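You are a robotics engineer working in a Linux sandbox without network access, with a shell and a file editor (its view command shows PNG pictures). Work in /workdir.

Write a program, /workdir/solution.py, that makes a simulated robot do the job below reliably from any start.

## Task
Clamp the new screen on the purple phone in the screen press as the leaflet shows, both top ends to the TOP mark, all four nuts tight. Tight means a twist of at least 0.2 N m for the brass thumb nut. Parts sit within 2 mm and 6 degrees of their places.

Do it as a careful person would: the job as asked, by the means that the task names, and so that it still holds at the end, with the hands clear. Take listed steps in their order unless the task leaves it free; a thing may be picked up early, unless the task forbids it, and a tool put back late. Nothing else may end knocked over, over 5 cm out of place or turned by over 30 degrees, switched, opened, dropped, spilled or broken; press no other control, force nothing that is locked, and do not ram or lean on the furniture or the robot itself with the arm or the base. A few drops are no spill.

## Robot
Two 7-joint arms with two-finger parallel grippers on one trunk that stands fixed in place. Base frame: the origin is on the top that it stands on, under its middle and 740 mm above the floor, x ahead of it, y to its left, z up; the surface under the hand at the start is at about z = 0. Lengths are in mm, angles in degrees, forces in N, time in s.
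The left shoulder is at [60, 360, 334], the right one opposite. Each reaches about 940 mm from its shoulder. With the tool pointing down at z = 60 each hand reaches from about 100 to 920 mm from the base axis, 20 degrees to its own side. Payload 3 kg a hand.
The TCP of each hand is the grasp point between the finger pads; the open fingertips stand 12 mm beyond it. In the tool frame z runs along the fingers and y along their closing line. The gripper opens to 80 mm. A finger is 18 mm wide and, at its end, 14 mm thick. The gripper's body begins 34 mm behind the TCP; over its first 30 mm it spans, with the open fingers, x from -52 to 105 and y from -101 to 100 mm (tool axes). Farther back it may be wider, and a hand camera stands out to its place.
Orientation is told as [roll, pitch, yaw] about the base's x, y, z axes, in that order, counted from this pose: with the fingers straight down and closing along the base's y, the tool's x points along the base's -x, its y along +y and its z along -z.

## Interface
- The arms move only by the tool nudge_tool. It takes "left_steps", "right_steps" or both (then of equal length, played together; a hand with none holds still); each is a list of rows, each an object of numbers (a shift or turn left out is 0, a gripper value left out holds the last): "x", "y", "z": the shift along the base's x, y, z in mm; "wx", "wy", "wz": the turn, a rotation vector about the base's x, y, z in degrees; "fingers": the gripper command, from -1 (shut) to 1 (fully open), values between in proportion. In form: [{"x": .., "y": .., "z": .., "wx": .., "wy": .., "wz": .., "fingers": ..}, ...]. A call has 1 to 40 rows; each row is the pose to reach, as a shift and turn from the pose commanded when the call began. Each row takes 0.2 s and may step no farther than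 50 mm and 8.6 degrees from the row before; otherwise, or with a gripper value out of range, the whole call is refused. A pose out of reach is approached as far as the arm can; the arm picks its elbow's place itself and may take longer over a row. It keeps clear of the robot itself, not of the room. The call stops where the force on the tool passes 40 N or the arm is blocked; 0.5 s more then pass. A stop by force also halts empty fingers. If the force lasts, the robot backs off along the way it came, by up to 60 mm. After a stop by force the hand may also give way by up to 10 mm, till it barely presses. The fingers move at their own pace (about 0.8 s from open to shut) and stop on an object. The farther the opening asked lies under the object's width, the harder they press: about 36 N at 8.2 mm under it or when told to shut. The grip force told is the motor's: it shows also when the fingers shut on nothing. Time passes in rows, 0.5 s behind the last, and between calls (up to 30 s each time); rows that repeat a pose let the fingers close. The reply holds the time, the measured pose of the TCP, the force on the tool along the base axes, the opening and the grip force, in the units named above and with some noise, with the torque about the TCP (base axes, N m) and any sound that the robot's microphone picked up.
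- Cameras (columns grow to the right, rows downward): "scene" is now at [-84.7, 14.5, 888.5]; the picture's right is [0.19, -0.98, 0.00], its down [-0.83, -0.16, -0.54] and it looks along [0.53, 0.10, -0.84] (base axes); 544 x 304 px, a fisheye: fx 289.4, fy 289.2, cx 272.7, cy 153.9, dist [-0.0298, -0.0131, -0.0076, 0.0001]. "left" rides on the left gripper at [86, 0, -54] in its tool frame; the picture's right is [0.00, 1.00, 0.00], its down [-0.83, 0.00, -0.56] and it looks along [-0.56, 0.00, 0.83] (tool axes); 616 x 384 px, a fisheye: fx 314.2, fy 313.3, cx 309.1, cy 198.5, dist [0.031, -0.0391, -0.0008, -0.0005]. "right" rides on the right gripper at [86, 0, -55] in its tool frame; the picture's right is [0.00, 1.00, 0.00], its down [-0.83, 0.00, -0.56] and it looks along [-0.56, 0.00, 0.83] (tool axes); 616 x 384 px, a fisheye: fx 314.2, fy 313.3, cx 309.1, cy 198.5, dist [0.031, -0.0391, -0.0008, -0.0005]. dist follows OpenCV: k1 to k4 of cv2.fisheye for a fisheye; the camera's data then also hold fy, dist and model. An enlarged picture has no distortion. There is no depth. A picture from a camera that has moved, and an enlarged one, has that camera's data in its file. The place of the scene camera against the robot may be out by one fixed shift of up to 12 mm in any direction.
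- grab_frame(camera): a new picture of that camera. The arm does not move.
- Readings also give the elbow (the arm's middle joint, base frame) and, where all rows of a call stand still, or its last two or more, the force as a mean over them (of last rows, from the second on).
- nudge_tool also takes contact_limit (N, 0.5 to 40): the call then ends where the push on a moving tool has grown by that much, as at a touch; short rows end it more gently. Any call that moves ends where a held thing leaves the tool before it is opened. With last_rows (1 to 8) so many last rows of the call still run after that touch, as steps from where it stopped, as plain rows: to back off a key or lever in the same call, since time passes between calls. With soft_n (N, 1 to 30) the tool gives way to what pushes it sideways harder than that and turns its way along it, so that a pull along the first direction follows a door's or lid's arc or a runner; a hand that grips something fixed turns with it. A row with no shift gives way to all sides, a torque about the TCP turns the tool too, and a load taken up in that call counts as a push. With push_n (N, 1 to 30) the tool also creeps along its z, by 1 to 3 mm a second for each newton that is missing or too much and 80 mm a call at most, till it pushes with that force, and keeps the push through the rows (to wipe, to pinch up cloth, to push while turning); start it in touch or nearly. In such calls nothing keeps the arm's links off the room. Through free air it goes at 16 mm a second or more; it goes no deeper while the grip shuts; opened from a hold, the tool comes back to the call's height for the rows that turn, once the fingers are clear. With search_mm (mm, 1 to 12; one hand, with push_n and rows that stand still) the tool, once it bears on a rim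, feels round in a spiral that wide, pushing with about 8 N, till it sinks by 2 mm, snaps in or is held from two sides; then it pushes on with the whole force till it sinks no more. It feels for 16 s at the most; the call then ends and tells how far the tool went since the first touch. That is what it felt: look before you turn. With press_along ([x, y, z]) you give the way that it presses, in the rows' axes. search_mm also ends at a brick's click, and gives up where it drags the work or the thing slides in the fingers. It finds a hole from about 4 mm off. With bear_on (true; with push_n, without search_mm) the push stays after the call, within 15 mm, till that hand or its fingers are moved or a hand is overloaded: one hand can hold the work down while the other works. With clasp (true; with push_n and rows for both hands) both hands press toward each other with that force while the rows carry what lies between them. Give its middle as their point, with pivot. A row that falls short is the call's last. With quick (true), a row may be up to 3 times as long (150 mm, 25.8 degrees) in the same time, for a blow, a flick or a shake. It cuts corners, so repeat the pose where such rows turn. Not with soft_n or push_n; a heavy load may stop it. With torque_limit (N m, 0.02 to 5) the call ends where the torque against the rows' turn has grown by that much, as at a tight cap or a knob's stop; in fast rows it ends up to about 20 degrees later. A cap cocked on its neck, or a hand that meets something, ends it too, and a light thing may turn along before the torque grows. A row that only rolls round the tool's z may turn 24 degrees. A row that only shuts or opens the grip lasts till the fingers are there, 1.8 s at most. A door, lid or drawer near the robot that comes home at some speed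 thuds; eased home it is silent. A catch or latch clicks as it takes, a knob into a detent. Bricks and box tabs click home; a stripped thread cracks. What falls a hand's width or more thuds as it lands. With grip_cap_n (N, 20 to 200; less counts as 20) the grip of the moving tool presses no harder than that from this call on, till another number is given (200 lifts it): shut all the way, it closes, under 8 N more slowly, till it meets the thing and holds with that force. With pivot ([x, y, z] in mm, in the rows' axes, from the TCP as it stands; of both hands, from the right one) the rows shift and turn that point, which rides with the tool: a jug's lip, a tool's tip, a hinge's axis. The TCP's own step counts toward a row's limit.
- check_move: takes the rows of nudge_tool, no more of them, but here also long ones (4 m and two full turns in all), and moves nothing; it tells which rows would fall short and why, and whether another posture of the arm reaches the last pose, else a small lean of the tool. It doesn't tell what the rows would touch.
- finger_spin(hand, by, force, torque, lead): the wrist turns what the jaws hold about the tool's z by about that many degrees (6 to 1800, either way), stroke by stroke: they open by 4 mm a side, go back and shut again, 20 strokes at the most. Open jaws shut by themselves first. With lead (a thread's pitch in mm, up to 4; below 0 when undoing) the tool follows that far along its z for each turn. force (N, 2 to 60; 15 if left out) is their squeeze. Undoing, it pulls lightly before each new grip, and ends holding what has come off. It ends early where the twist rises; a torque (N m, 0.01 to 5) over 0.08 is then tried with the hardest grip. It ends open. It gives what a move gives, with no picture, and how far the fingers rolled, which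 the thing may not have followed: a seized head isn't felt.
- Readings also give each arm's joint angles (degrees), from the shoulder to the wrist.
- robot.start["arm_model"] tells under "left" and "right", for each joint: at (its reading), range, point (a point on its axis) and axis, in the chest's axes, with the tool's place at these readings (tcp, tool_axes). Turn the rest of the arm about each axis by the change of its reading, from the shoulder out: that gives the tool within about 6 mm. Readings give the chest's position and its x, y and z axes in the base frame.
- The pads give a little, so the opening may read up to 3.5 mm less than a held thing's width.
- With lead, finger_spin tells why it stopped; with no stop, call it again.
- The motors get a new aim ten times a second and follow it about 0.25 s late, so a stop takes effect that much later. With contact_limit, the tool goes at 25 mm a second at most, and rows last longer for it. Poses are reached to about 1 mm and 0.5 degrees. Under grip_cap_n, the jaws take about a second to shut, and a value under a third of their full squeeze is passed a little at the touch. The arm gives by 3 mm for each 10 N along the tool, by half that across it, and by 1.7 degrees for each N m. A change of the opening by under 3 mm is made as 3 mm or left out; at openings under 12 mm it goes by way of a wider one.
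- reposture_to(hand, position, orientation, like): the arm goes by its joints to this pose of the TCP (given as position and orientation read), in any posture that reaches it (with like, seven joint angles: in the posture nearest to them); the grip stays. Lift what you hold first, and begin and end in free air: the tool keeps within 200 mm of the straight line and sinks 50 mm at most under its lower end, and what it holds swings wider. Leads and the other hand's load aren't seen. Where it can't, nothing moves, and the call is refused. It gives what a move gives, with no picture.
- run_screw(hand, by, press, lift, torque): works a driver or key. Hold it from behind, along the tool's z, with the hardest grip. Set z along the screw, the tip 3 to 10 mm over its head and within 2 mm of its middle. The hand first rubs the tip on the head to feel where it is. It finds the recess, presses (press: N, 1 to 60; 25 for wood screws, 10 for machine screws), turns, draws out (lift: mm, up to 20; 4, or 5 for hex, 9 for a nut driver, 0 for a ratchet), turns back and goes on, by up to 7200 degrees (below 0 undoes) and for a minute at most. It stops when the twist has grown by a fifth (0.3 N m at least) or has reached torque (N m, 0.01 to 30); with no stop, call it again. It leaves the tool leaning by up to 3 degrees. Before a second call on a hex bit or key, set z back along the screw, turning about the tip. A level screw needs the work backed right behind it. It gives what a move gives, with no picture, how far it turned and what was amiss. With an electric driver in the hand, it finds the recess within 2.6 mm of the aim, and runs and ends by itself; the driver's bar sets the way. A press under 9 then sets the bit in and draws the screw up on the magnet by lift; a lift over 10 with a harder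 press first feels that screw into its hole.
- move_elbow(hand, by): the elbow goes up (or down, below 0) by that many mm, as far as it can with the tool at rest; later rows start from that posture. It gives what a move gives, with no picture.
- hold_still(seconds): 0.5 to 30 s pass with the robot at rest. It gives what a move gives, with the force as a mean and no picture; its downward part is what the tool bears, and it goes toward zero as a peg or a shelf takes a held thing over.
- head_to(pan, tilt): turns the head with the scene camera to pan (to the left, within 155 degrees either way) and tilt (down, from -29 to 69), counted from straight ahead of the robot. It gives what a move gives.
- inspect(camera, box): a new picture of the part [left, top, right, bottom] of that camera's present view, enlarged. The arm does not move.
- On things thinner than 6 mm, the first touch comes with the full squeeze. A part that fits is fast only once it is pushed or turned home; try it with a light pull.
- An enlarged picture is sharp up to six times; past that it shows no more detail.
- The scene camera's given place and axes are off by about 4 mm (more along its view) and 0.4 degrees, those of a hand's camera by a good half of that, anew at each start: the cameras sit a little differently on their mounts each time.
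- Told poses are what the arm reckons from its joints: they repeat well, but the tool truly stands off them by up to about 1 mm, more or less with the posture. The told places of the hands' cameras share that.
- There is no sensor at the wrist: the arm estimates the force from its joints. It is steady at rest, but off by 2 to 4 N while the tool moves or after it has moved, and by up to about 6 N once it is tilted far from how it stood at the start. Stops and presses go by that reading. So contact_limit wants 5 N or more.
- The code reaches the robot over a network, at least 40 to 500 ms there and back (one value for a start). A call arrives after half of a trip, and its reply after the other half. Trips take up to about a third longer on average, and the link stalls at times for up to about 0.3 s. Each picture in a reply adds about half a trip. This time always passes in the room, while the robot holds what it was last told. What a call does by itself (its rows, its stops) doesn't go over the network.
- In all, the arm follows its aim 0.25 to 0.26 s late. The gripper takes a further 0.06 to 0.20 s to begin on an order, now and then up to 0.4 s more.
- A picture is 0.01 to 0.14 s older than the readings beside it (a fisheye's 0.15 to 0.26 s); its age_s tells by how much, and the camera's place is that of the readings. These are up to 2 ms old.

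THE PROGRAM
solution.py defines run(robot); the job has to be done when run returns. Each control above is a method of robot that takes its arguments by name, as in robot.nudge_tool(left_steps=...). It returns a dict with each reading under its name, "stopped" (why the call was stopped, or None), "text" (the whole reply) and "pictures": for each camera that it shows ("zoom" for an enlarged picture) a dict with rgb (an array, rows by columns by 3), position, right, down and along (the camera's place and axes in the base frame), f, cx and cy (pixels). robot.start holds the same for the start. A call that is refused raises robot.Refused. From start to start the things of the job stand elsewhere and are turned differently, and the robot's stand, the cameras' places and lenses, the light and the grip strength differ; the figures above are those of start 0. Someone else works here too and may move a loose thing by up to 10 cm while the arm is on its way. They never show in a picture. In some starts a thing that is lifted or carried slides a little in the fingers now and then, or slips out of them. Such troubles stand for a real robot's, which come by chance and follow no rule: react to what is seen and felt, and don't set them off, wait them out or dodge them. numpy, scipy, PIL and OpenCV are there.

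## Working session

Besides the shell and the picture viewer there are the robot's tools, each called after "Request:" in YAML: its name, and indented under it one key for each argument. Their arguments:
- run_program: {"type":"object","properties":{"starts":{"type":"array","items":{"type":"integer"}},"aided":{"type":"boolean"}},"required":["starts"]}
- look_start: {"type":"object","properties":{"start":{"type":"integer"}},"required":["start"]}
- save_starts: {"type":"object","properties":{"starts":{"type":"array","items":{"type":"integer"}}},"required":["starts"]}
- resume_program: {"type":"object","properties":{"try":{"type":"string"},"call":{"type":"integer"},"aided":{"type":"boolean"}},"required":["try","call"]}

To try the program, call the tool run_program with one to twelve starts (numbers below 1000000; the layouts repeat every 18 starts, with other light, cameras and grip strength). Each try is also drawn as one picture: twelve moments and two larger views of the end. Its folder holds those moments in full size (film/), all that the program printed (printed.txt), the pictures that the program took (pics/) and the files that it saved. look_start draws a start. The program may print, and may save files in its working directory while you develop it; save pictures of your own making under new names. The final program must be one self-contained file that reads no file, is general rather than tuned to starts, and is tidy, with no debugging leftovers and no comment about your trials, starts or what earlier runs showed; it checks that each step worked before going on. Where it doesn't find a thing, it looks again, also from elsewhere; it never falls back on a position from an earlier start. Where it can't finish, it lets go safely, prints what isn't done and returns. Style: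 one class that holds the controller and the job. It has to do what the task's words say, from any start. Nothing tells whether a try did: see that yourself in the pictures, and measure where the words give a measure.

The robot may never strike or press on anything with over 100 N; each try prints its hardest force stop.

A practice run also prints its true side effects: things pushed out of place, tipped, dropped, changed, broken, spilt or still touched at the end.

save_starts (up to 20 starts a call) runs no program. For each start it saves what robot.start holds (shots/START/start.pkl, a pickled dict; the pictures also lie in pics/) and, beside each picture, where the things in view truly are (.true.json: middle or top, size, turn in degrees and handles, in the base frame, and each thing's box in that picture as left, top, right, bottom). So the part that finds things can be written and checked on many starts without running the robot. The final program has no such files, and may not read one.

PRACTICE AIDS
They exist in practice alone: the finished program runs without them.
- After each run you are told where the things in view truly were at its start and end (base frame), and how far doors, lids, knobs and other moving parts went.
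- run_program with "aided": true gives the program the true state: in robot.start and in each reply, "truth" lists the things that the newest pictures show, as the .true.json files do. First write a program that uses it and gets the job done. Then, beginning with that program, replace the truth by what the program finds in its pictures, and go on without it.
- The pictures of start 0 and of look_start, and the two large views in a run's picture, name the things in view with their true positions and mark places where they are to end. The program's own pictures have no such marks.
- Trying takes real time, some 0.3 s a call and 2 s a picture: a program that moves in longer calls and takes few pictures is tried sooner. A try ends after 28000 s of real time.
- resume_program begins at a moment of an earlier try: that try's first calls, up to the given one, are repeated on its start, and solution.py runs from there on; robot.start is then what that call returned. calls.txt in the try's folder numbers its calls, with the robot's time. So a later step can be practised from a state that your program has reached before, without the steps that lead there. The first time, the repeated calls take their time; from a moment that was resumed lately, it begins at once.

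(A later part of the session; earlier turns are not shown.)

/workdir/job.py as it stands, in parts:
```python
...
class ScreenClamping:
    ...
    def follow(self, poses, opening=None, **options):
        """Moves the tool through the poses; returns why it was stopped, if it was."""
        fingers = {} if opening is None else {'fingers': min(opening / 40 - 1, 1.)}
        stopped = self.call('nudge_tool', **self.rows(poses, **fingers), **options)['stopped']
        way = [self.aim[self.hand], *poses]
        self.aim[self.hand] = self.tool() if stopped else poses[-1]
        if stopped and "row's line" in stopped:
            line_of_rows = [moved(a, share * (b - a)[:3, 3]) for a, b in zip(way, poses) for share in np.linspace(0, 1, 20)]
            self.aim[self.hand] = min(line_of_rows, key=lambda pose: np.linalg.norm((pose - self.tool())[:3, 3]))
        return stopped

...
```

Request:
run_program:
  starts: [0,1,4,6,9,12,15,17]
  aided: true

```text
start 0: the program ran to its end; ended at 823 s after 545 calls; force stops 0; side effects: none; picture: runs/029_start0/film.png
truly, at the start (base frame, mm): purple phone body middle [273.0, 220.0, 14.0], turned -88.0 degrees; replacement screen middle [358.0, 220.0, 11.0], turned -92.0 degrees; yellow pressure pad middle [452.0, 258.0, 8.0], turned -113.0 degrees; red clamp bar middle [123.0, -22.0, 5.0], turned -178.0 degrees; red clamp bar middle [303.0, -220.0, 8.0], turned -88.0 degrees; white stop sleeve middle [487.0, 81.0, 14.0], turned -26.0 degrees; thick washer middle [268.0, -280.0, 12.0], turned -90.0 degrees; white stop sleeve middle [494.0, 129.0, 14.0], turned -91.0 degrees; thick washer middle [268.0, -325.0, 12.0], turned -90.0 degrees; white stop sleeve middle [470.0, 34.0, 14.0],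 turned 81.0 degrees; thick washer middle [328.0, -280.0, 12.0], turned -90.0 degrees; white stop sleeve middle [418.0, -2.0, 14.0], turned -176.0 degrees; thick washer middle [328.0, -325.0, 12.0], turned -90.0 degrees; brass thumb nut middle [355.0, -149.0, 11.0], turned 3.0 degrees; brass thumb nut middle [493.0, -113.0, 11.0], turned 77.0 degrees; brass thumb nut middle [383.0, -360.0, 9.0], turned 103.0 degrees
truly, at the end (base frame, mm): purple phone body middle [313.0, -15.0, 21.0], turned -90.0 degrees; replacement screen middle [313.0, -15.0, 26.0], turned -90.0 degrees; yellow pressure pad middle [313.0, -15.0, 32.0], turned -90.0 degrees; red clamp bar middle [313.0, 22.0, 42.0], turned -90.0 degrees; red clamp bar middle [314.0, -54.0, 42.0], turned -90.0 degrees; white stop sleeve middle [260.0, 23.0, 26.0], turned -38.0 degrees; thick washer middle [261.0, -54.0, 49.0], turned -81.0 degrees; white stop sleeve middle [365.0, -53.0, 26.0], turned -110.0 degrees; thick washer middle [365.0, 23.0, 49.0], turned -104.0 degrees; white stop sleeve middle [365.0, 22.0, 26.0], turned 71.0 degrees; thick washer middle [365.0, -54.0, 49.0], turned -83.0 degrees; white stop sleeve middle [261.0, -54.0, 26.0], turned -161.0 degrees; thick washer middle [261.0, 23.0, 49.0], turned -98.0 degrees; brass thumb nut middle [261.0, -53.0, 63.0], turned 22.0 degrees; brass thumb nut middle [261.0, 23.0, 63.0], turned 159.0 degrees; brass thumb nut middle [365.0, -53.0, 63.0], turned 171.0 degrees
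The screen is clamped and all four nuts are tight.
calls {'calls': 545, 'pics': 122} cpu 80 real 1870

start 1: the program ran to its end; ended at 1359 s after 808 calls; force stops 0; side effects: none; picture: runs/029_start1/film.png
truly, at the start (base frame, mm): purple phone body middle [223.0, 170.0, 14.0], turned -88.0 degrees; replacement screen middle [308.0, 170.0, 11.0], turned -92.0 degrees; yellow pressure pad middle [424.0, 240.0, 8.0], turned -146.0 degrees; red clamp bar middle [220.0, -206.0, 8.0], turned -104.0 degrees; red clamp bar middle [253.0, -270.0, 8.0], turned -88.0 degrees; white stop sleeve middle [427.0, -1.0, 14.0], turned 175.0 degrees; thick washer middle [218.0, -330.0, 12.0], turned -90.0 degrees; white stop sleeve middle [428.0, -180.0, 14.0], turned -32.0 degrees; thick washer middle [218.0, -375.0, 12.0], turned -90.0 degrees; white stop sleeve middle [365.0, -71.0, 14.0], turned 89.0 degrees; thick washer middle [278.0, -330.0, 12.0], turned -90.0 degrees; white stop sleeve middle [444.0, 26.0, 14.0], turned 1.0 degrees; thick washer middle [278.0, -375.0, 12.0], turned -90.0 degrees; brass thumb nut middle [441.0, -257.0, 11.0], turned 58.0 degrees; brass thumb nut middle [377.0, -152.0, 11.0], turned 72.0 degrees; brass thumb nut middle [349.0, -307.0, 11.0], turned 10.0 degrees
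truly, at the end (base frame, mm): purple phone body middle [263.0, -65.0, 21.0], turned -90.0 degrees; replacement screen middle [263.0, -65.0, 26.0], turned -90.0 degrees; yellow pressure pad middle [263.0, -63.0, 32.0], turned -90.0 degrees; red clamp bar middle [264.0, -27.0, 42.0], turned -90.0 degrees; red clamp bar middle [264.0, -103.0, 42.0], turned -90.0 degrees; white stop sleeve middle [315.0, -27.0, 26.0], turned 158.0 degrees; thick washer middle [315.0, -103.0, 49.0], turned 159.0 degrees; white stop sleeve middle [211.0, -27.0, 26.0], turned -38.0 degrees; white stop sleeve middle [316.0, -103.0, 26.0], turned 85.0 degrees; thick washer middle [211.0, -103.0, 49.0], turned -109.0 degrees; white stop sleeve middle [212.0, -103.0, 26.0], turned -37.0 degrees; thick washer middle [316.0, -27.0, 49.0], turned -82.0 degrees; brass thumb nut middle [211.0, -27.0, 63.0], turned 52.0 degrees; brass thumb nut middle [315.0, -27.0, 63.0], turned 136.0 degrees; brass thumb nut middle [211.0, -103.0, 63.0], turned 81.0 degrees; brass thumb nut middle [315.0, -103.0, 64.0], turned -112.0 degrees
The screen is clamped and all four nuts are tight.
calls {'calls': 807, 'pics': 158} cpu 173 real 2677

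start 4: the program ran to its end; ended at 1178 s after 737 calls; force stops 0; side effects: none; picture: runs/029_start4/film.png
truly, at the start (base frame, mm): purple phone body middle [223.0, 270.0, 14.0], turned -88.0 degrees; replacement screen middle [308.0, 270.0, 11.0], turned -92.0 degrees; yellow pressure pad middle [415.0, 356.0, 8.0], turned 54.0 degrees; red clamp bar middle [253.0, -115.0, 8.0], turned -90.0 degrees; red clamp bar middle [122.0, -193.0, 7.0], turned -103.0 degrees; white stop sleeve middle [418.0, 2.0, 14.0], turned 85.0 degrees; thick washer middle [218.0, -230.0, 12.0], turned -90.0 degrees; white stop sleeve middle [426.0, 53.0, 14.0], turned -54.0 degrees; thick washer middle [218.0, -275.0, 12.0], turned -90.0 degrees; white stop sleeve middle [390.0, -168.0, 14.0], turned -135.0 degrees; thick washer middle [278.0, -230.0, 12.0], turned -90.0 degrees; white stop sleeve middle [361.0, 179.0, 14.0], turned -123.0 degrees; thick washer middle [278.0, -275.0, 12.0], turned -90.0 degrees; brass thumb nut middle [350.0, -106.0, 11.0], turned 47.0 degrees; brass thumb nut middle [430.0, -80.0, 11.0], turned 165.0 degrees; brass thumb nut middle [438.0, -201.0, 11.0], turned -101.0 degrees
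truly, at the end (base frame, mm): purple phone body middle [263.0, 35.0, 21.0], turned -90.0 degrees; replacement screen middle [263.0, 35.0, 26.0], turned -90.0 degrees; yellow pressure pad middle [263.0, 35.0, 32.0], turned 90.0 degrees; red clamp bar middle [263.0, -3.0, 42.0], turned -90.0 degrees; red clamp bar middle [262.0, 73.0, 42.0], turned -90.0 degrees; white stop sleeve middle [211.0, 73.0, 26.0], turned 100.0 degrees; thick washer middle [211.0, 73.0, 49.0], turned -151.0 degrees; white stop sleeve middle [316.0, -3.0, 26.0], turned -65.0 degrees; thick washer middle [315.0, 73.0, 49.0], turned -75.0 degrees; white stop sleeve middle [315.0, 73.0, 26.0], turned -160.0 degrees; thick washer middle [211.0, -4.0, 49.0], turned -74.0 degrees; white stop sleeve middle [212.0, -3.0, 26.0], turned -126.0 degrees; thick washer middle [315.0, -3.0, 49.0], turned -156.0 degrees; brass thumb nut middle [211.0, 73.0, 63.0], turned -173.0 degrees; brass thumb nut middle [315.0, -3.0, 64.0], turned -172.0 degrees; brass thumb nut middle [211.0, -3.0, 63.0], turned -38.0 degrees
The screen is clamped and all four nuts are tight.
calls {'calls': 739, 'pics': 148} cpu 154 real 2413

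start 6: the program ran to its end; ended at 1399 s after 739 calls; force stops 1, the hardest at 40 N; side effects: none; picture: runs/029_start6/film.png
truly, at the start (base frame, mm): purple phone body middle [273.0, 220.0, 14.0], turned -88.0 degrees; replacement screen middle [358.0, 220.0, 11.0], turned -92.0 degrees; yellow pressure pad middle [476.0, 292.0, 8.0], turned -21.0 degrees; red clamp bar middle [116.0, -109.0, 5.0], turned 177.0 degrees; red clamp bar middle [281.0, -190.0, 8.0], turned 115.0 degrees; white stop sleeve middle [482.0, 21.0, 14.0], turned -65.0 degrees; thick washer middle [268.0, -280.0, 12.0], turned -90.0 degrees; white stop sleeve middle [473.0, -46.0, 14.0], turned 31.0 degrees; thick washer middle [268.0, -325.0, 12.0], turned -90.0 degrees; white stop sleeve middle [354.0, 103.0, 14.0], turned 75.0 degrees; thick washer middle [328.0, -280.0, 12.0], turned -90.0 degrees; white stop sleeve middle [484.0, 121.0, 14.0], turned -97.0 degrees; thick washer middle [328.0, -325.0, 12.0], turned -90.0 degrees; brass thumb nut middle [494.0, 82.0, 11.0], turned -5.0 degrees; brass thumb nut middle [429.0, -131.0, 11.0], turned 15.0 degrees; brass thumb nut middle [457.0, -262.0, 11.0], turned -164.0 degrees
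truly, at the end (base frame, mm): purple phone body middle [313.0, -15.0, 21.0], turned -90.0 degrees; replacement screen middle [313.0, -15.0, 26.0], turned -90.0 degrees; yellow pressure pad middle [313.0, -15.0, 32.0], turned -90.0 degrees; red clamp bar middle [313.0, 23.0, 42.0], turned 90.0 degrees; red clamp bar middle [313.0, -53.0, 42.0], turned 90.0 degrees; white stop sleeve middle [260.0, 23.0, 26.0], turned -66.0 degrees; white stop sleeve middle [364.0, 22.0, 26.0], turned 21.0 degrees; thick washer middle [365.0, -53.0, 49.0], turned 34.0 degrees; white stop sleeve middle [261.0, -53.0, 26.0], turned -5.0 degrees; white stop sleeve middle [364.0, -53.0, 26.0], turned -68.0 degrees; brass thumb nut middle [365.0, 23.0, 63.0], turned 64.0 degrees; brass thumb nut middle [261.0, 23.0, 64.0], turned 8.0 degrees; brass thumb nut middle [261.0, -53.0, 63.0], turned -83.0 degrees; brass thumb nut middle [365.0, -53.0, 64.0], turned -113.0 degrees; power bank leaflet middle [639.0, 381.0, 843.0], turned -90.0 degrees; keypad handset leaflet middle [639.0, -473.0, 843.0], turned -90.0 degrees
The screen is clamped and all four nuts are tight.
calls {'calls': 739, 'pics': 157} cpu 240 real 2750

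start 9: the program ran to its end; ended at 1868 s after 1107 calls; force stops 0; side effects: none; picture: runs/029_start9/film.png
truly, at the start (base frame, mm): purple phone body middle [273.0, 170.0, 14.0], turned -88.0 degrees; replacement screen middle [358.0, 170.0, 11.0], turned -92.0 degrees; yellow pressure pad middle [475.0, 257.0, 8.0], turned -162.0 degrees; red clamp bar middle [303.0, -215.0, 8.0], turned -90.0 degrees; red clamp bar middle [232.0, -273.0, 8.0], turned -86.0 degrees; white stop sleeve middle [496.0, -156.0, 14.0], turned 95.0 degrees; thick washer middle [268.0, -330.0, 12.0], turned -90.0 degrees; white stop sleeve middle [489.0, -217.0, 14.0], turned -55.0 degrees; thick washer middle [268.0, -375.0, 12.0], turned -90.0 degrees; white stop sleeve middle [474.0, 48.0, 14.0], turned 52.0 degrees; thick washer middle [328.0, -330.0, 12.0], turned -90.0 degrees; white stop sleeve middle [396.0, 80.0, 14.0], turned 99.0 degrees; thick washer middle [328.0, -375.0, 12.0], turned -90.0 degrees; brass thumb nut middle [436.0, -118.0, 11.0], turned 133.0 degrees; brass thumb nut middle [370.0, -265.0, 11.0], turned 89.0 degrees; brass thumb nut middle [507.0, -408.0, 8.0], turned 106.0 degrees
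truly, at the end (base frame, mm): purple phone body middle [313.0, -65.0, 21.0], turned -90.0 degrees; replacement screen middle [313.0, -65.0, 26.0], turned -90.0 degrees; yellow pressure pad middle [313.0, -65.0, 32.0], turned -90.0 degrees; red clamp bar middle [314.0, -103.0, 42.0], turned -91.0 degrees; red clamp bar middle [314.0, -27.0, 42.0], turned -90.0 degrees; white stop sleeve middle [262.0, -27.0, 26.0], turned 61.0 degrees; white stop sleeve middle [365.0, -103.0, 26.0], turned -67.0 degrees; thick washer middle [365.0, -104.0, 49.0], turned 64.0 degrees; white stop sleeve middle [365.0, -28.0, 26.0], turned 42.0 degrees; white stop sleeve middle [261.0, -103.0, 26.0], turned 88.0 degrees; brass thumb nut middle [261.0, -103.0, 63.0], turned -160.0 degrees; brass thumb nut middle [261.0, -27.0, 64.0], turned -67.0 degrees; brass thumb nut middle [365.0, -27.0, 63.0], turned 174.0 degrees; brass thumb nut middle [433.0, 158.0, 15.0], turned 150.0 degrees; grey parts mat middle [358.0, -65.0, 6.0], turned -90.0 degrees; screen press base middle [313.0, -65.0, 31.0], turned -90.0 degrees
olution.py", line 2021, in _cap
    if _N["calls"]>CAP: raise TimeoutError('cap')
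                        ^^^^^^^^^^^^^^^^^^^^^^^^^
TimeoutError: cap

calls {'calls': 1120, 'pics': 201} cpu 323 real 3773

start 12: the program ran to its end; ended at 990 s after 609 calls; force stops 0; side effects: none; picture: runs/029_start12/film.png
truly, at the start (base frame, mm): purple phone body middle [223.0, 270.0, 14.0], turned -88.0 degrees; replacement screen middle [308.0, 270.0, 11.0], turned -92.0 degrees; yellow pressure pad middle [393.0, 270.0, 8.0], turned -87.0 degrees; red clamp bar middle [253.0, -115.0, 8.0], turned -90.0 degrees; red clamp bar middle [35.0, -126.0, 5.0], turned 46.0 degrees; white stop sleeve middle [413.0, 167.0, 14.0], turned -23.0 degrees; white stop sleeve middle [419.0, 60.0, 14.0], turned -63.0 degrees; white stop sleeve middle [429.0, 1.0, 14.0], turned 44.0 degrees; thick washer middle [278.0, -230.0, 12.0], turned -90.0 degrees; white stop sleeve middle [434.0, -128.0, 14.0], turned 12.0 degrees; thick washer middle [278.0, -275.0, 12.0], turned -90.0 degrees; brass thumb nut middle [347.0, -109.0, 11.0], turned 28.0 degrees; brass thumb nut middle [422.0, -167.0, 11.0], turned 38.0 degrees; brass thumb nut middle [339.0, -299.0, 11.0], turned -57.0 degrees; brass thumb nut middle [436.0, -226.0, 11.0], turned -161.0 degrees; screen press leaflet middle [578.0, 156.0, 133.0], turned -92.0 degrees
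truly, at the end (base frame, mm): purple phone body middle [263.0, 35.0, 21.0], turned -90.0 degrees; replacement screen middle [262.0, 35.0, 26.0], turned -90.0 degrees; yellow pressure pad middle [262.0, 36.0, 32.0], turned -90.0 degrees; red clamp bar middle [264.0, -2.0, 42.0], turned -90.0 degrees; red clamp bar middle [262.0, 74.0, 42.0], turned 90.0 degrees; white stop sleeve middle [211.0, 73.0, 26.0], turned -20.0 degrees; thick washer middle [315.0, 73.0, 49.0], turned -103.0 degrees; white stop sleeve middle [315.0, -3.0, 26.0], turned -69.0 degrees; white stop sleeve middle [210.0, -3.0, 26.0], turned 50.0 degrees; thick washer middle [315.0, -3.0, 49.0], turned -69.0 degrees; white stop sleeve middle [314.0, 74.0, 26.0], turned 85.0 degrees; thick washer middle [211.0, -3.0, 49.0], turned -126.0 degrees; brass thumb nut middle [314.0, 73.0, 63.0], turned 98.0 degrees; brass thumb nut middle [315.0, -3.0, 63.0], turned 113.0 degrees; brass thumb nut middle [211.0, -3.0, 63.0], turned -38.0 degrees; brass thumb nut middle [210.0, 73.0, 63.0], turned -82.0 degrees
The screen is clamped and all four nuts are tight.
calls {'calls': 607, 'pics': 133} cpu 113 real 2174

start 15: the program ran to its end; ended at 847 s after 559 calls; force stops 0; side effects: none; picture: runs/029_start15/film.png
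truly, at the start (base frame, mm): purple phone body middle [273.0, 220.0, 14.0], turned -88.0 degrees; replacement screen middle [358.0, 220.0, 11.0], turned -92.0 degrees; yellow pressure pad middle [468.0, 310.0, 8.0], turned -90.0 degrees; red clamp bar middle [303.0, -165.0, 8.0], turned -90.0 degrees; red clamp bar middle [212.0, -10.0, 7.0], turned -6.0 degrees; white stop sleeve middle [464.0, -179.0, 14.0], turned -172.0 degrees; thick washer middle [268.0, -280.0, 12.0], turned -90.0 degrees; white stop sleeve middle [469.0, -146.0, 14.0], turned -27.0 degrees; thick washer middle [268.0, -325.0, 12.0], turned -90.0 degrees; white stop sleeve middle [334.0, 113.0, 14.0], turned 61.0 degrees; thick washer middle [328.0, -280.0, 12.0], turned -90.0 degrees; white stop sleeve middle [433.0, 182.0, 14.0], turned 164.0 degrees; thick washer middle [328.0, -325.0, 12.0], turned -90.0 degrees; brass thumb nut middle [479.0, -105.0, 11.0], turned 9.0 degrees; brass thumb nut middle [398.0, -215.0, 11.0], turned 101.0 degrees; brass thumb nut middle [491.0, -304.0, 11.0], turned 103.0 degrees
truly, at the end (base frame, mm): purple phone body middle [313.0, -15.0, 21.0], turned -90.0 degrees; replacement screen middle [313.0, -16.0, 26.0], turned -90.0 degrees; yellow pressure pad middle [313.0, -15.0, 32.0], turned -90.0 degrees; red clamp bar middle [313.0, 22.0, 42.0], turned -91.0 degrees; red clamp bar middle [314.0, -53.0, 42.0], turned -90.0 degrees; white stop sleeve middle [262.0, 23.0, 26.0], turned -169.0 degrees; thick washer middle [365.0, 22.0, 49.0], turned -66.0 degrees; white stop sleeve middle [364.0, 23.0, 26.0], turned -87.0 degrees; thick washer middle [365.0, -54.0, 49.0], turned -102.0 degrees; white stop sleeve middle [366.0, -54.0, 26.0],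 turned 57.0 degrees; thick washer middle [261.0, -53.0, 49.0], turned -105.0 degrees; white stop sleeve middle [260.0, -53.0, 26.0], turned 153.0 degrees; thick washer middle [261.0, 23.0, 49.0], turned -106.0 degrees; brass thumb nut middle [365.0, 23.0, 63.0], turned 70.0 degrees; brass thumb nut middle [261.0, -53.0, 63.0], turned 156.0 degrees; brass thumb nut middle [261.0, 23.0, 63.0], turned -173.0 degrees
The screen is clamped and all four nuts are tight.
calls {'calls': 559, 'pics': 126} cpu 93 real 1964

start 17: the program ran to its end; ended at 1110 s after 657 calls; force stops 1, the hardest at 40 N; side effects: none; picture: runs/029_start17/film.png
truly, at the start (base frame, mm): purple phone body middle [223.0, 270.0, 14.0], turned -88.0 degrees; replacement screen middle [308.0, 270.0, 11.0], turned -92.0 degrees; yellow pressure pad middle [393.0, 270.0, 8.0], turned -87.0 degrees; red clamp bar middle [203.0, -99.0, 8.0], turned 85.0 degrees; red clamp bar middle [121.0, 126.0, 5.0], turned 4.0 degrees; white stop sleeve middle [424.0, 86.0, 14.0], turned 155.0 degrees; thick washer middle [218.0, -230.0, 12.0], turned -90.0 degrees; white stop sleeve middle [368.0, -84.0, 14.0], turned 158.0 degrees; thick washer middle [218.0, -275.0, 12.0], turned -90.0 degrees; white stop sleeve middle [405.0, 190.0, 14.0], turned -14.0 degrees; thick washer middle [278.0, -230.0, 12.0], turned -90.0 degrees; white stop sleeve middle [367.0, -30.0, 14.0], turned -10.0 degrees; thick washer middle [278.0, -275.0, 12.0], turned -90.0 degrees; brass thumb nut middle [418.0, 5.0, 11.0], turned -29.0 degrees; brass thumb nut middle [315.0, -117.0, 11.0], turned -29.0 degrees; brass thumb nut middle [426.0, -244.0, 11.0], turned -161.0 degrees
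truly, at the end (base frame, mm): purple phone body middle [263.0, 35.0, 21.0], turned -90.0 degrees; replacement screen middle [263.0, 35.0, 26.0], turned -90.0 degrees; yellow pressure pad middle [263.0, 35.0, 32.0], turned -90.0 degrees; red clamp bar middle [263.0, 73.0, 42.0], turned 90.0 degrees; red clamp bar middle [263.0, -2.0, 42.0], turned 90.0 degrees; white stop sleeve middle [315.0, 73.0, 26.0], turned 143.0 degrees; thick washer middle [210.0, -3.0, 49.0], turned -98.0 degrees; white stop sleeve middle [315.0, -3.0, 26.0], turned -179.0 degrees; white stop sleeve middle [211.0, -2.0, 26.0], turned -6.0 degrees; thick washer middle [211.0, 73.0, 49.0], turned -82.0 degrees; white stop sleeve middle [211.0, 73.0, 26.0], turned -13.0 degrees; thick washer middle [314.0, -3.0, 49.0], turned -82.0 degrees; brass thumb nut middle [211.0, -3.0, 63.0], turned 37.0 degrees; brass thumb nut middle [315.0, 73.0, 63.0], turned 16.0 degrees; brass thumb nut middle [211.0, 73.0, 63.0], turned -104.0 degrees; brass thumb nut middle [315.0, -3.0, 63.0], turned 7.0 degrees
The screen is clamped and all four nuts are tight.
calls {'calls': 657, 'pics': 136} cpu 123 real 2341
```

```bash
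cd /workdir && python summ2.py 029 | cut -c1-900
```

```text
029_start0 
  nut,38,-52: L560 LAND 4/4 [80,-11,6] t0 [345,71,-8] t21; L575 stagel; 
  nut,-38,52: L664 LAND 3/3 [345,71,-8] t21; L708 LAND 3/3 [345,71,-8] t21; L747 LAND 3/3 [345,71,-8] t21
029_start1 
  washer,-38,-52: L475 LAND 2/2 ; 
  washer,38,52: L535 washer is not where it was; L547 washer has moved; L561 washer has moved; L582 washer has moved; L594 washer has moved; L607 washer has moved; L623 washer has moved; L637 washer has moved; L653 washer has moved; L676 washer has moved; L688 washer has moved; L700 washer has moved; L713 washer has moved; L729 washer has moved; 
  nut,38,-52: L812 LAND 4/4 ; 
  nut,38,52: L975 LAND 1/1 ; L989 stager; L1036 LAND 1/1 ; L1082 LAND 1/1 
029_start4 
  bar,-38,0: L398 stagel; 
  washer,38,-52: L484 LAND 4/4 ; 
  washer,-38,52: L561 LAND 3/3 ; 
  nut,-38,52: L744 LAND 3/3 ; L766 a move (right: held thing left tool; L785 LAND 3/3 ; L822 LAND 3/3 ; L858 LAND 3/3 [53,90,-6] t180; L902 LAND 3/3 [40,138,-4] t40 [53,90,-6] t180; 
  nut,-38,-52: L961 stager; 
  nut,38,52: L1017 stager; L1070 a washer is not to be seen on its stud
029_start6 
  washer,-38,52: L440 LAND 3/3 [67,23,13] t9; L476 washer is not where it was; 
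  washer,-38,-52: L571 LAND 2/2 [198,-27,-11] t180; 
  nut,38,-52: L693 LAND 4/4 [117,23,-5] t180; 
  nut,-38,52: L776 LAND 3/3 [117,23,-5] t180; L854 LAND 2/3 [117,23,-5] t180; 
  nut,-38,-52: L909 stagel; L918 a move (left: held thing left tool; L932 LAND 2/2 [124,24,-5] t180; L942 DRAG nut [368.76 -74.96  22.5 ] yaw 27.4 tilt 180.0; L962 stagel; L983 stagel; L1070 LAND 2/2 [-205,-10,-2] t90; L1091 nut is not where it was; 
  nut,38,52: L1161 a washer is not to be seen on its stud
029_start9 
  screen,0,0: L97 a move (right: held thing left tool; L112 LAND 1/1 [0,-6,12] t4; L128 DRAG screen [306.63 -65.59  27.64] yaw -89.4 tilt 4.0; L140 DRAG screen [295.42 -65.3   28.17] yaw -89.9 tilt 4.8; L152 DRAG screen [309.44 -65.57  27.57] yaw -90.0 tilt 3.7; 
  bar,38,0: L383 right elbow has no room; L394 right elbow has no room; L405 right elbow has no room; L416 right elbow has no room; 
  washer,38,-52: L548 LAND 4/4 ; 
  washer,-38,-52: L664 LAND 2/2 ; 
  nut,38,-52: L771 LAND 4/4 [63,-89,-2] t90; L789 nut has moved; L805 nut is not where it was; L881 LAND 4/4 [33,16,38] t0 [63,-89,-2] t90; 
  nut,-38,52: L943 nut is not where it was; L953 stagel; L1018 LAND 2/3 [63,-89,-2] t90; L1041 a move (left: held thing left tool; L1065 LAND 3/3 [63,-89,-2] t90; L1096 LAND 3/3 [63,-89,-2] t90; L1115 nut is not where it was; L1128 nut is not where it was; 
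  nut,-38,-52: L1184 stagel; L1237 nut is not seen to sit in its place; L1262 nut is not where it was; L1293 stager; L1308 there is no free way for right hand; L1326 stager; L1339 there is no free way for right hand; L1359 stager; L1397 stager; L1437 a washer is not to be seen on its stud; 
  nut,38,52: L1508 DRAG nut [370.71 -54.39  28.  ] yaw -92.8 tilt 90.0; L1521 DRAG nut [375.53 -60.06  28.  ] yaw 85.9 tilt 90.0; L1543 nut is not where it was; L1555 nut is not where it was; L1565 stagel; L1617 a washer is not to be seen on its stud; L1647  _N["calls"]>CAP: raise TimeoutError('cap'); L1649 tError: cap
029_start12 
  sleeve,38,-52: L165 sleeve has moved; L200 sleeve is not where it was; 
  washer,38,-52: L456 LAND 4/4 ; 
  nut,38,-52: L638 LAND 4/4 ; L676 LAND 4/4 [88,-30,6] t0; 
  nut,-38,-52: L802 LAND 2/2 [8,-17,28] t0; L838 LAND 2/2 
029_start15 
  sleeve,38,52: L305 sleeve has moved; L323 sleeve is not where it was; 
  washer,38,52: L563 LAND 1/1 [-38,-50,32] t0; L603 LAND 1/1 [-38,-50,32] t0; 
  nut,-38,52: L713 LAND 3/3 ; 
  nut,-38,-52: L776 nut has moved
029_start17 
  washer,38,-52: L407 LAND 4/4 ; L451 LAND 4/4 ; 
  nut,-38,52: L692 LAND 3/3 ; L733 LAND 3/3 ; L775 LAND 3/3 ; L821 LAND 3/3 ; 
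  nut,38,52: L921 stagel
```

```bash
cd /workdir && L=runs/029_start1/log.txt; awk '/=====.*pad/{f=1} /=====.*sleeve/{f=0} f' $L | sed 's/el\[.*q3=[-0-9]*//; s/nudge_tool//' | cut -c1-170 | tail -26; grep "pad " $L | grep TRUE | tail -3; grep -h "SEAT pad" runs/02[289]*/log.txt | cut -c1-60 | head -40 | paste - - 
```

```text
     pad [424.04 239.54   8.  ] yaw 33.9 tilt 0.0 1.08 TRUE [424.0, 240.0, 8.0] yaw -146.0 tilt 0
PLAN True pad direct right cost 1.11 pick [424.04 239.54  17.3 ] yaw 33.9 lean [ 0. -0.] put [262.93 -65.29  40.8 ] yaw 90.1 lean [0. 0.]
   #75 t112  r  p[424.0, 239.1, 48.9] o[-0.1, -0.2, 34.0] F[1.8, -1.5, 0.3] w56.5 g0 
   #76 inspect {'camera': 'right', 'box': [118, 0, 502, 384]}
  fit sight_again pad 0.91 d[ 0.19  0.31 -0.47] r[0.63 0.26 0.  ]
  fit sight_again pad 0.95 d[-0.02  0.13  0.  ] r[ 0.   -0.01  0.  ]
   #77 t116  r {'contact_limit': 8} p[424.0, 239.7, 17.9] o[-0.1, -0.2, 34.0] F[0.5, -1.6, 0.3] w56.5 g0 
FELT d[-0.04 -0.03  0.6 ] r[ 0.03 -0.22  0.11]
   #78 t118  r {'grip_cap_n': 22} p[423.9, 239.8, 18.0] o[-0.1, -0.2, 34.0] F[0.1, -1.9, 0.4] w48.0 g19 
   #79 t120  r  p[423.9, 239.2, 59.5] o[-0.1, -0.2, 34.0] F[0.5, -0.9, -0.2] w48.0 g19 
   #81 t125  r  p[262.8, -65.3, 55.3] o[-0.2, 0.0, 90.1] F[0.9, -1.2, 0.9] w48.0 g19 
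   #82 inspect {'camera': 'right', 'box': [117, 0, 501, 384]}
  fit sight_in_hand squeezed pad 0.84 d[-0.22  0.    0.29] r[ 0.01  0.16 -0.  ]
INHAND pad d[-0.22  0.    0.29] r[ 0.01  0.16 -0.  ] now [-0.18 -0.11 -9.71] yaw -0.1 tilt 0.4
  fit sight_press press 0.82 d[0.13 0.09 0.03] r[-0.    0.02  0.02]
PRESS d[0.13 0.09 0.03] r[-0.    0.02  0.02]
   #83 t127  r  p[262.8, -65.4, 55.2] o[-0.2, -0.5, 90.1] F[0.4, -0.6, 0.3] w48.0 g19 
   #84 t130  r {'contact_limit': 8} p[263.1, -64.6, 41.2] o[-0.1, -0.3, 90.1] F[-0.9, 0.5, 1.3] w48.0 g18  STOP stopped in row 11 (right hand): F changed by as much as wa
FELT d[0.16 0.48 1.46] r[-0.06 -0.01 -0.13]
   #85 t131  r  p[263.1, -64.6, 41.2] o[-0.1, -0.3, 90.1] F[-1.0, 0.6, 1.3] w57.0 g0 
   #86 t134  r  p[262.5, -65.2, 94.9] o[-0.1, -0.3, 90.1] F[-0.2, -1.3, 0.4] w57.0 g0 
   #88 t136  r  p[263.3, -65.4, 146.5] o[-0.1, -0.3, 90.1] F[0.9, -1.3, 0.0] w80.0 g0 
   #89 inspect {'camera': 'right', 'box': [128, 0, 492, 364]}
  fit sight_press press 0.84 d[-0.11  0.01  0.03] r[-0.19 -0.06  0.  ]
PRESS d[-0.11  0.01  0.03] r[-0.19 -0.06  0.  ]
SEAT pad d[0.48 0.08 0.36] r[ 0.23  0.49 -0.05]
     pad [424.08 239.02   8.  ] yaw 33.8 tilt 0.0 0.93 TRUE [424.0, 240.0, 8.0] yaw -146.0 tilt 0 
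     pad [424.6  240.15   8.  ] yaw 33.3 tilt 0.0 1.00 TRUE [424.0, 240.0, 8.0] yaw -146.0 tilt 0
     pad [424.04 239.54   8.  ] yaw 33.9 tilt 0.0 1.08 TRUE [424.0, 240.0, 8.0] yaw -146.0 tilt 0
SEAT pad d[-0.18  0.3   0.73] r[0.26 0.52 0.06]	SEAT pad d[ 0.36 -0.11  0.63] r[-0.21  0.57 -0.12]
SEAT pad d[ 0.35 -0.46  0.83] r[ 0.07  0.58 -0.13]	SEAT pad d[ 0.06 -0.57  0.53] r[-0.09  0.3   0.06]
SEAT pad d[ 0.37 -0.34  0.76] r[0.1  0.51 0.06]	SEAT pad d[-0.27 -0.79  0.4 ] r[-0.28 -0.77  0.2 ]
SEAT pad d[-0.1  -0.69  0.94] r[ 0.27 -0.71 -0.43]	SEAT pad d[ 0.2  -0.36  0.07] r[-0.4  -0.6   0.58]
SEAT pad d[ 0.35 -0.36  0.67] r[-0.11  0.48  0.23]	SEAT pad d[ 0.3  -0.37  0.59] r[-0.05  0.5  -0.06]
SEAT pad d[-0.11 -0.37  0.73] r[-0.06  0.61  0.05]	SEAT pad None
SEAT pad d[ 0.06 -0.72  0.92] r[-0.08  0.52  0.27]	SEAT pad None
SEAT pad d[ 0.32 -0.13  0.69] r[0.01 0.53 0.21]	SEAT pad None
SEAT pad d[ 0.26 -0.48  0.58] r[-0.11  0.39 -0.07]	SEAT pad d[-0.13  0.31  0.7 ] r[-1.    0.51 -0.22]
SEAT pad None	SEAT pad d[-0.42 -0.15  0.84] r[0.1  0.61 0.12]
SEAT pad None	SEAT pad d[ 0.43 -0.34  0.53] r[-0.06  0.42 -0.02]
SEAT pad d[-0.17 -0.05  0.63] r[ 0.27  0.44 -0.25]	SEAT pad None
SEAT pad d[-0.07 -0.44  0.93] r[-0.12  0.66  0.01]	SEAT pad d[ 0.17 -0.54  0.92] r[-0.07  0.61  0.15]
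SEAT pad d[0.48 0.08 0.36] r[ 0.23  0.49 -0.05]	SEAT pad d[ 0.19 -0.26  0.75] r[0.02 0.55 0.22]
SEAT pad d[ 0.12 -0.14  0.32] r[ 0.23 -0.3  -0.17]	SEAT pad d[-0.21 -0.38  0.79] r[0.13 0.66 0.15]
SEAT pad d[ 0.4  -0.1   0.44] r[-0.35 -0.72  0.4 ]	SEAT pad d[ 0.17 -0.49  0.18] r[-0.32 -0.46  0.13]
SEAT pad d[ 0.4  -0.46  0.79] r[-0.09  0.45 -0.19]	
```

```bash
cd /workdir && L=runs/029_start1/log.txt; sed -n '536,562p;725,750p' $L | sed 's/el\[.*q3=[-0-9]*//; s/nudge_tool//' | cut -c1-190; for s in 6 17; do grep -B6 -A3 "STOP.*F" runs/029_start$s/log.txt | grep -B6 -A3 "passed\|over 40\|40 N" | sed 's/nudge_tool//' | cut -c1-230 | head -12; done
```

```text
===== recover call 360
   #362 t559  l  p[113.5, -42.3, 191.1] o[0.1, -20.2, 150.0] F[0.8, 0.8, -0.5] w80.0 g0 
   #365 t566  l  p[173.2, -23.5, 99.1] o[-0.3, 0.1, -90.2] F[0.4, -0.1, 1.0] w80.0 g0 
   #366 inspect {'camera': 'left', 'box': [202, 63, 423, 284]}
STOCK 2.0s 
     washer [173.11 -23.59   4.5 ] yaw 91.2 tilt 0.0 0.99 TRUE [173.0, -22.0, 5.0] yaw 137.0 tilt 0
PLAN True washer direct left cost 3.36 pick [173.11 -23.59  16.1 ] yaw -178.8 lean [-0.  0.] put [ 315.   -103.19   60.1 ] yaw -179.9 lean [-0.  0.]
   #370 t575  l  p[172.8, -23.4, 48.7] o[0.0, 0.1, -178.7] F[-0.1, -1.0, 0.3] w26.7 g0 
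   #371 inspect {'camera': 'left', 'box': [234, 158, 390, 313]}
  fit sight_again washer 0.00 d[0. 0. 0.] r[0. 0. 0.]
  fit sight_again washer 0.00 d[0. 0. 0.] r[0. 0. 0.]
PRINT the washer has moved
===== recover call 371
   #373 t579  l  p[172.9, -23.5, 125.5] o[0.0, 0.1, -178.7] F[0.2, 0.4, 0.5] w26.7 g0 
   #376 t586  l  p[172.9, -24.0, 103.4] o[0.0, -0.2, -23.1] F[0.4, -0.3, -0.2] w80.0 g0 
   #377 t588  l  p[173.3, -23.8, 99.7] o[0.1, -0.2, 0.1] F[2.0, -0.7, 0.8] w80.0 g0 
   #378 inspect {'camera': 'left', 'box': [201, 63, 421, 283]}
STOCK 1.6s 
     washer [173.44 -22.85   4.5 ] yaw 132.2 tilt 0.0 1.01 TRUE [173.0, -22.0, 5.0] yaw 137.0 tilt 0
PLAN True washer direct left cost 3.37 pick [173.44 -22.85  16.1 ] yaw 162.2 lean [0. 0.] put [ 315.   -103.19   60.1 ] yaw -179.9 lean [-0.  0.]
   #382 t598  l  p[268.3, -30.9, 102.6] o[0.2, 0.3, -110.8] F[0.5, -0.2, -0.7] w27.0 g0 
   #383 t601  l  p[173.3, -22.8, 48.8] o[-0.3, 0.1, 162.4] F[1.2, 0.8, 1.5] w27.0 g0 
   #384 inspect {'camera': 'left', 'box': [235, 158, 390, 313]}
  fit sight_again washer 0.90 d[-0.16  0.01  0.22] r[ 0. -0. -0.]
  fit sight_again washer 0.00 d[0. 0. 0.] r[0. 0. 0.]
PRINT the washer has moved
===== recover call 384
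   #536 t850  l  p[173.2, -22.6, 48.6] o[-0.1, 0.0, 172.7] F[0.9, -2.1, 0.4] w26.9 g0 
   #537 inspect {'camera': 'left', 'box': [235, 158, 390, 313]}
  fit sight_again washer 0.88 d[-0.04  0.    0.07] r[ 0. -0. -0.]
  fit sight_again washer 0.00 d[0. 0. 0.] r[0. 0. 0.]
PRINT the washer has moved
===== recover call 537
   #539 t854  l  p[173.1, -23.1, 125.8] o[-0.1, 0.0, 172.8] F[-2.1, -0.9, 1.1] w26.9 g0 
   #541 t857 reposture_to l  p[173.2, -23.1, 125.7] o[-0.1, 0.0, 172.8] F[-2.1, -0.9, 1.1] w26.9 g0 
   #542 t859 reposture_to l  p[173.2, -23.1, 125.7] o[-0.1, 0.0, 172.8] F[-2.1, -0.9, 1.1] w26.9 g0 
   #543 t862 reposture_to l  p[173.2, -23.1, 125.7] o[-0.1, 0.0, 172.8] F[-2.1, -0.9, 1.1] w26.9 g0 
   #545 t863 reposture_to l  p[173.2, -23.1, 125.7] o[-0.1, 0.0, 172.8] F[-2.1, -0.9, 1.1] w26.9 g0 
   #546 t865 reposture_to l  p[173.2, -23.1, 125.7] o[-0.1, 0.0, 172.8] F[-2.1, -0.9, 1.1] w26.9 g0 
   #547 t868 reposture_to l  p[173.2, -23.1, 125.7] o[-0.1, 0.0, 172.8] F[-2.0, -0.9, 1.1] w26.9 g0 
   #548 t870  l  p[172.9, -22.7, 99.5] o[-0.1, 0.2, 134.8] F[1.9, -0.3, 0.9] w80.0 g0 
   #549 inspect {'camera': 'left', 'box': [201, 64, 421, 284]}
STOCK 0.5s 
     washer [173.02 -23.07   4.5 ] yaw 6.6 tilt 0.0 0.99 TRUE [173.0, -22.0, 5.0] yaw 137.0 tilt 0
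PLAN True washer direct left cost 3.37 pick [173.02 -23.07  16.1 ] yaw 156.6 lean [0. 0.] put [ 315.   -103.19   60.1 ] yaw -179.9 lean [-0.  0.]
   #552 t874 reposture_to l  p[173.1, -22.8, 99.3] o[-0.1, 0.1, 134.8] F[0.5, 0.4, 0.9] w80.0 g0 
   #553 t875 reposture_to l  p[173.2, -22.7, 99.4] o[-0.1, 0.1, 134.9] F[-0.4, 0.8, 1.3] w80.0 g0 
   #554 t877 reposture_to l  p[173.2, -22.8, 99.4] o[-0.1, 0.1, 134.8] F[-1.3, 2.1, 0.9] w80.0 g0 
   #556 t879  l  p[173.0, -23.0, 49.2] o[0.0, -0.2, 156.7] F[0.2, -0.1, 1.1] w27.0 g0 
   #557 inspect {'camera': 'left', 'box': [234, 157, 389, 312]}
  fit sight_again washer 0.87 d[ 0.26 -0.22  0.56] r[-0. -0.  0.]
  fit sight_again washer 0.71 d[-0.05  0.02 -0.01] r[ 0. -0.  0.]
  fit at_rest washer 0.88 d[ 0.03 -0.04 -0.  ] r[0. 0. 0.]
  fit sight_again washer 0.92 d[ 0.2  -0.06  0.22] r[-0.  0. -0.]
  fit sight_again washer 0.93 d[ 0.11 -0.04  0.12] r[-0.    0.02 -0.  ]
  fit at_rest washer 0.94 d[-0.04  0.13  0.  ] r[-0.  0. -0.]
  fit at_rest washer 0.91 d[-0.  0.  0.] r[-0.  0. -0.]
   #387 t672  l {'contact_limit': 8} p[286.3, -214.2, 15.2] o[0.1, -0.1, -170.7] F[0.1, -0.3, 1.3] w27.0 g0 el[160, 109, 517] q7=-102 q4=110 q3=0
FELT d[ 0.13 -0.25  0.6 ] r[-0.11  0.08  0.07]
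   #388 t673  l {'grip_cap_n': 200} p[286.0, -214.1, 15.3] o[-0.1, -0.1, -170.7] F[-1.5, 0.2, -1.2] w23.4 g0 el[159, 109, 517] q7=-102 q4=110 q3=0 STOP stopped in row 1 (left hand): F passed its limit at 40 N (the readings are fro
   #389 t674  l {'grip_cap_n': 200} p[286.2, -214.1, 15.2] o[-0.1, -0.1, -170.7] F[-1.6, 0.2, -1.2] w18.6 g24 el[159, 109, 517] q7=-102 q4=110 q3=0
   #390 t676  l  p[286.7, -214.1, 59.4] o[-0.1, -0.1, -170.6] F[-2.4, -0.2, -0.3] w18.6 g23 el[154, 127, 543] q7=-102 q4=111 q3=1
   #392 t679  l  p[365.8, -54.8, 83.5] o[-0.2, 0.1, 179.8] F[-1.1, 0.3, -0.7] w18.6 g24 el[173, 210, 601] q7=-126 q4=134 q3=1
  fit sight_again washer 0.92 d[0.33 0.04 0.49] r[ 0.  0. -0.]
  fit sight_again washer 0.92 d[0.1 0.  0.1] r[ 0.    0.01 -0.  ]
  fit at_rest washer 0.93 d[-0.04 -0.03 -0.  ] r[-0.  0.  0.]
  fit at_rest washer 0.92 d[-0. -0.  0.] r[ 0. -0.  0.]
   #402 t656  l {'contact_limit': 8} p[240.0, -126.3, 15.5] o[0.0, 0.0, 169.9] F[-1.3, -0.4, 2.9] w26.7 g0 el[142, 141, 562] q7=-120 q4=131 q3=0
FELT d[-0.35 -0.18  0.9 ] r[ 0.    0.   -0.22]
   #403 t657  l {'grip_cap_n': 200} p[239.9, -125.8, 15.5] o[0.0, 0.0, 169.9] F[-0.8, 0.0, 0.1] w18.8 g38 el[141, 141, 562] q7=-120 q4=131 q3=0 STOP stopped in row 1 (left hand): F passed its limit at 40 N (the readings are from a
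   #404 t658  l {'grip_cap_n': 200} p[239.9, -126.2, 15.5] o[0.0, 0.0, 169.9] F[-0.6, 0.4, -0.3] w18.5 g38 el[142, 141, 562] q7=-120 q4=131 q3=0
   #405 t660  l  p[240.7, -126.3, 59.5] o[0.0, 0.0, 169.9] F[-1.1, 1.7, -2.0] w18.5 g38 el[133, 168, 588] q7=-120 q4=133 q3=1
   #407 t663  l  p[313.1, -3.3, 84.1] o[-0.3, -0.1, 179.7] F[-1.8, -0.8, -2.3] w18.5 g38 el[143, 237, 625] q7=-126 q4=148 q3=-2
```

```bash
cd /workdir && grep -h "fit check_washer" runs/029*/log.txt | cut -c20-60 | paste - - - ; L=runs/029_start1/log.txt; awk '/=====.*g .*bar/{f=1} /=====.*washer/{f=0} f' $L | grep -v "^  fit\|inspect\|^     \|STOCK\|PRESS" | sed 's/el\[.*q3=[-0-9]*//; s/nudge_tool//' | cut -c1-150 | tail -42
```

```text
washer 0.70 d[ 1.32 -0.31  0.31] r[0. 0. 	washer 0.73 d[ 0.16  0.28 -0.19] r[0. 0. 	washer 0.74 d[-0.47  0.32  0.03] r[ 0. -0
washer 0.86 d[-0.37 -0.14  0.12] r[-0.  0	washer 0.83 d[-0.14 -0.01 -0.17] r[ 0.  0	washer 0.89 d[-0.82 -0.44  0.28] r[-0. -0
washer 0.89 d[ 0.03 -0.14  0.49] r[-0.  0	washer 0.88 d[-0.37 -0.34  0.03] r[-0. -0	washer 0.83 d[ 0.05 -0.34  0.1 ] r[-0.  0
washer 0.80 d[-0.35  0.72  0.29] r[-0.  0	washer 0.78 d[-0.98 -0.3   0.11] r[-0. -0	washer 0.87 d[-0.3  0.2  0.1] r[-0.  0.  
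washer 0.83 d[ 0.32 -0.38 -0.06] r[-0. -0	washer 0.84 d[0.95 0.15 0.18] r[-0.  0.  	washer 0.87 d[-0.25 -0.1   0.15] r[ 0. -0
washer 0.86 d[-0.1  -0.1  -0.07] r[ 0.  0	washer 0.78 d[-0.    0.23 -0.05] r[0. 0. 	washer 0.82 d[-0.68 -0.2   0.22] r[-0. -0
washer 0.79 d[ 0.84 -0.32 -0.01] r[-0.  0	washer 0.84 d[ 0.16 -0.12  0.19] r[ 0. -0	washer 0.73 d[0.62 0.63 0.2 ] r[0. 0. 0.]
washer 0.57 d[-0.51  0.49  0.05] r[ 0.  0	washer 0.86 d[ 0.05 -0.55 -0.19] r[-0.  0	washer 0.81 d[ 0.22  0.16 -0.29] r[-0. -0
washer 0.91 d[-0.47  0.06  0.45] r[-0.  0	washer 0.28 d[0.04 0.68 0.1 ] r[ 0. -0.  	washer 0.83 d[ 0.09  0.32 -0.09] r[-0.  0
washer 0.83 d[0.67 0.31 0.13] r[0. 0. 0.]	washer 0.90 d[ 0.06 -0.48  0.29] r[-0.  0	washer 0.63 d[ 0.57 -0.03  0.02] r[-0.  0
washer 0.00 d[0. 0. 0.] r[0. 0. 0.]		
   #192 t301  r  p[369.4, -359.8, 659.8] o[0.2, -0.1, 0.1] F[1.5, -0.1, -0.1] w80.0 g0 
   #193 t304  l  p[459.9, 360.1, 269.8] o[0.0, 0.0, 0.0] F[-0.2, -0.2, 1.0] w80.0 g0 
   #195 t309  l  p[344.9, -49.0, 153.6] o[0.1, 0.0, -70.3] F[0.3, 0.9, 0.0] w80.0 g0 
   #196 t314  l  p[262.9, -65.8, 141.9] o[0.1, 0.1, 165.6] F[1.5, 1.1, 0.5] w80.0 g0 
   #199 t318  l  p[262.9, -65.1, 141.2] o[0.1, 0.0, -109.5] F[-0.5, 1.3, 1.5] w80.0 g0 
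   #202 t322  l  p[263.3, -65.6, 141.3] o[0.0, 0.0, -24.5] F[1.5, 0.9, 1.8] w80.0 g0 
CAL left d[-1.97 -0.59 -1.58] r[-0.15 -0.13 -0.06] [263.2 -66.   16.5] yaw -89.8 tilt 0.0 1.6s
   #205 t329  l  p[253.6, -270.5, 127.9] o[0.1, -0.2, -180.0] F[0.5, 0.3, 1.2] w80.0 g0 
PLAN True bar direct left cost 1.12 pick [ 253.13 -271.26   17.3 ] yaw -177.7 lean [-0.  0.] put [ 263.   -103.29   51.3 ] yaw -179.9 lean [-0.  0.]
   #209 t332 reposture_to l  p[253.0, -271.0, 128.4] o[0.2, 0.0, -179.9] F[0.5, -1.6, 0.1] w80.0 g0 
   #210 t334 reposture_to l  p[253.7, -270.8, 127.6] o[0.1, -0.2, -180.0] F[0.7, -0.3, 0.2] w80.0 g0 
   #212 t336  l  p[253.1, -271.6, 49.1] o[0.0, -0.2, -177.7] F[-1.2, 1.4, 0.3] w28.6 g0 
   #214 t341  l {'contact_limit': 8} p[253.3, -271.1, 17.1] o[0.0, -0.2, -177.7] F[0.1, 0.9, -1.1] w28.6 g0 
FELT d[ 0.02  0.08 -0.2 ] r[-0.01  0.2   0.04]
   #215 t342  l {'grip_cap_n': 200} p[253.4, -271.1, 17.3] o[0.0, -0.2, -177.7] F[0.6, 0.8, -0.6] w21.4 g32 
   #216 t344  l  p[253.6, -271.7, 59.4] o[0.0, -0.2, -177.7] F[0.3, -0.2, -0.1] w21.4 g31 
   #218 t346  l  p[263.2, -104.1, 85.3] o[-0.1, -0.3, -179.6] F[1.9, -0.5, 0.6] w21.4 g32 
INHAND bar d[-0.    0.97  0.06] r[0.01 0.08 0.16] now [ 0.09  1.04 -9.24] yaw -179.9 tilt 0.3
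   #220 t348  l  p[263.1, -102.5, 85.4] o[-0.1, -0.3, 180.0] F[2.7, -0.8, 0.7] w21.4 g32 
   #221 t354  l {'contact_limit': 8} p[263.9, -102.7, 51.4] o[-0.1, -0.2, 179.9] F[2.3, 1.8, 5.0] w21.4 g32 
FELT d[0.44 0.18 1.93] r[ 0.08 -0.09 -0.18]
   #222 t356  l  p[263.9, -102.7, 51.4] o[-0.1, -0.2, 179.9] F[2.6, 0.9, 1.2] w29.4 g0 
   #223 t358  l  p[262.8, -102.2, 94.6] o[-0.1, -0.2, 180.0] F[0.1, 0.6, 1.5] w29.4 g0 
   #225 t360  l  p[263.1, -103.3, 157.6] o[0.0, -0.1, 180.0] F[-0.3, -0.1, 1.5] w80.0 g0 
SEAT bar d[ 0.49  0.14 -0.5 ] r[-0.27  0.55 -0.13]
===== g ['bar', array([-38.,   0.])] call 226
   #228 t362  l  p[219.6, -206.9, 127.0] o[0.1, -0.1, 164.9] F[1.0, 1.0, 1.4] w80.0 g0 
PLAN True bar direct left cost 1.04 pick [ 220.13 -207.26   17.3 ] yaw 166.4 lean [0. 0.] put [262.86 -27.29  51.3 ] yaw -179.9 lean [-0.  0.]
   #233 t367  l  p[219.9, -207.1, 49.3] o[0.1, 0.2, 166.4] F[0.6, 0.6, 0.5] w29.4 g0 
   #235 t371  l {'contact_limit': 8} p[220.3, -207.6, 18.1] o[0.1, 0.2, 166.4] F[0.3, -0.7, 1.8] w29.4 g0 
FELT d[ 0.1  -0.41  0.8 ] r[-0.14 -0.17 -0.04]
   #236 t373  l {'grip_cap_n': 200} p[220.4, -207.5, 18.2] o[0.1, 0.2, 166.4] F[0.3, -0.5, 1.8] w21.4 g32 
   #237 t375  l  p[220.4, -207.2, 60.2] o[0.1, 0.2, 166.4] F[1.3, 0.1, -2.0] w21.4 g32 
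   #239 t378  l  p[263.5, -28.3, 86.5] o[0.1, 0.3, -180.0] F[0.4, -1.2, -1.3] w21.4 g32 
INHAND bar d[ 0.76  1.41 -0.45] r[-0.   -0.8   0.13] now [  1.06   1.14 -10.65] yaw 0.2 tilt 1.0
   #241 t380  l  p[264.4, -27.3, 87.5] o[0.0, 0.8, 180.0] F[0.3, -0.9, -1.2] w21.4 g32 
   #242 t386  l {'contact_limit': 8} p[264.4, -26.7, 52.3] o[0.0, 0.4, 179.9] F[0.2, 0.3, 5.9] w21.4 g32 
FELT d[0.4  0.3  1.15] r[ 0.09  0.58 -0.21]
   #243 t388  l  p[264.2, -26.8, 52.1] o[0.1, 0.3, 179.8] F[-0.2, -0.5, 2.1] w29.4 g0 
   #244 t390  l  p[263.8, -26.6, 95.1] o[0.2, 0.9, -179.7] F[0.8, -0.6, -2.5] w29.4 g0 
   #246 t392  l  p[262.6, -27.4, 156.9] o[-0.1, 0.0, 179.9] F[0.1, -0.3, -0.5] w80.0 g0 
SEAT bar d[-0.39 -0.1  -0.6 ] r[ 0.62 -0.32 -0.18]
```

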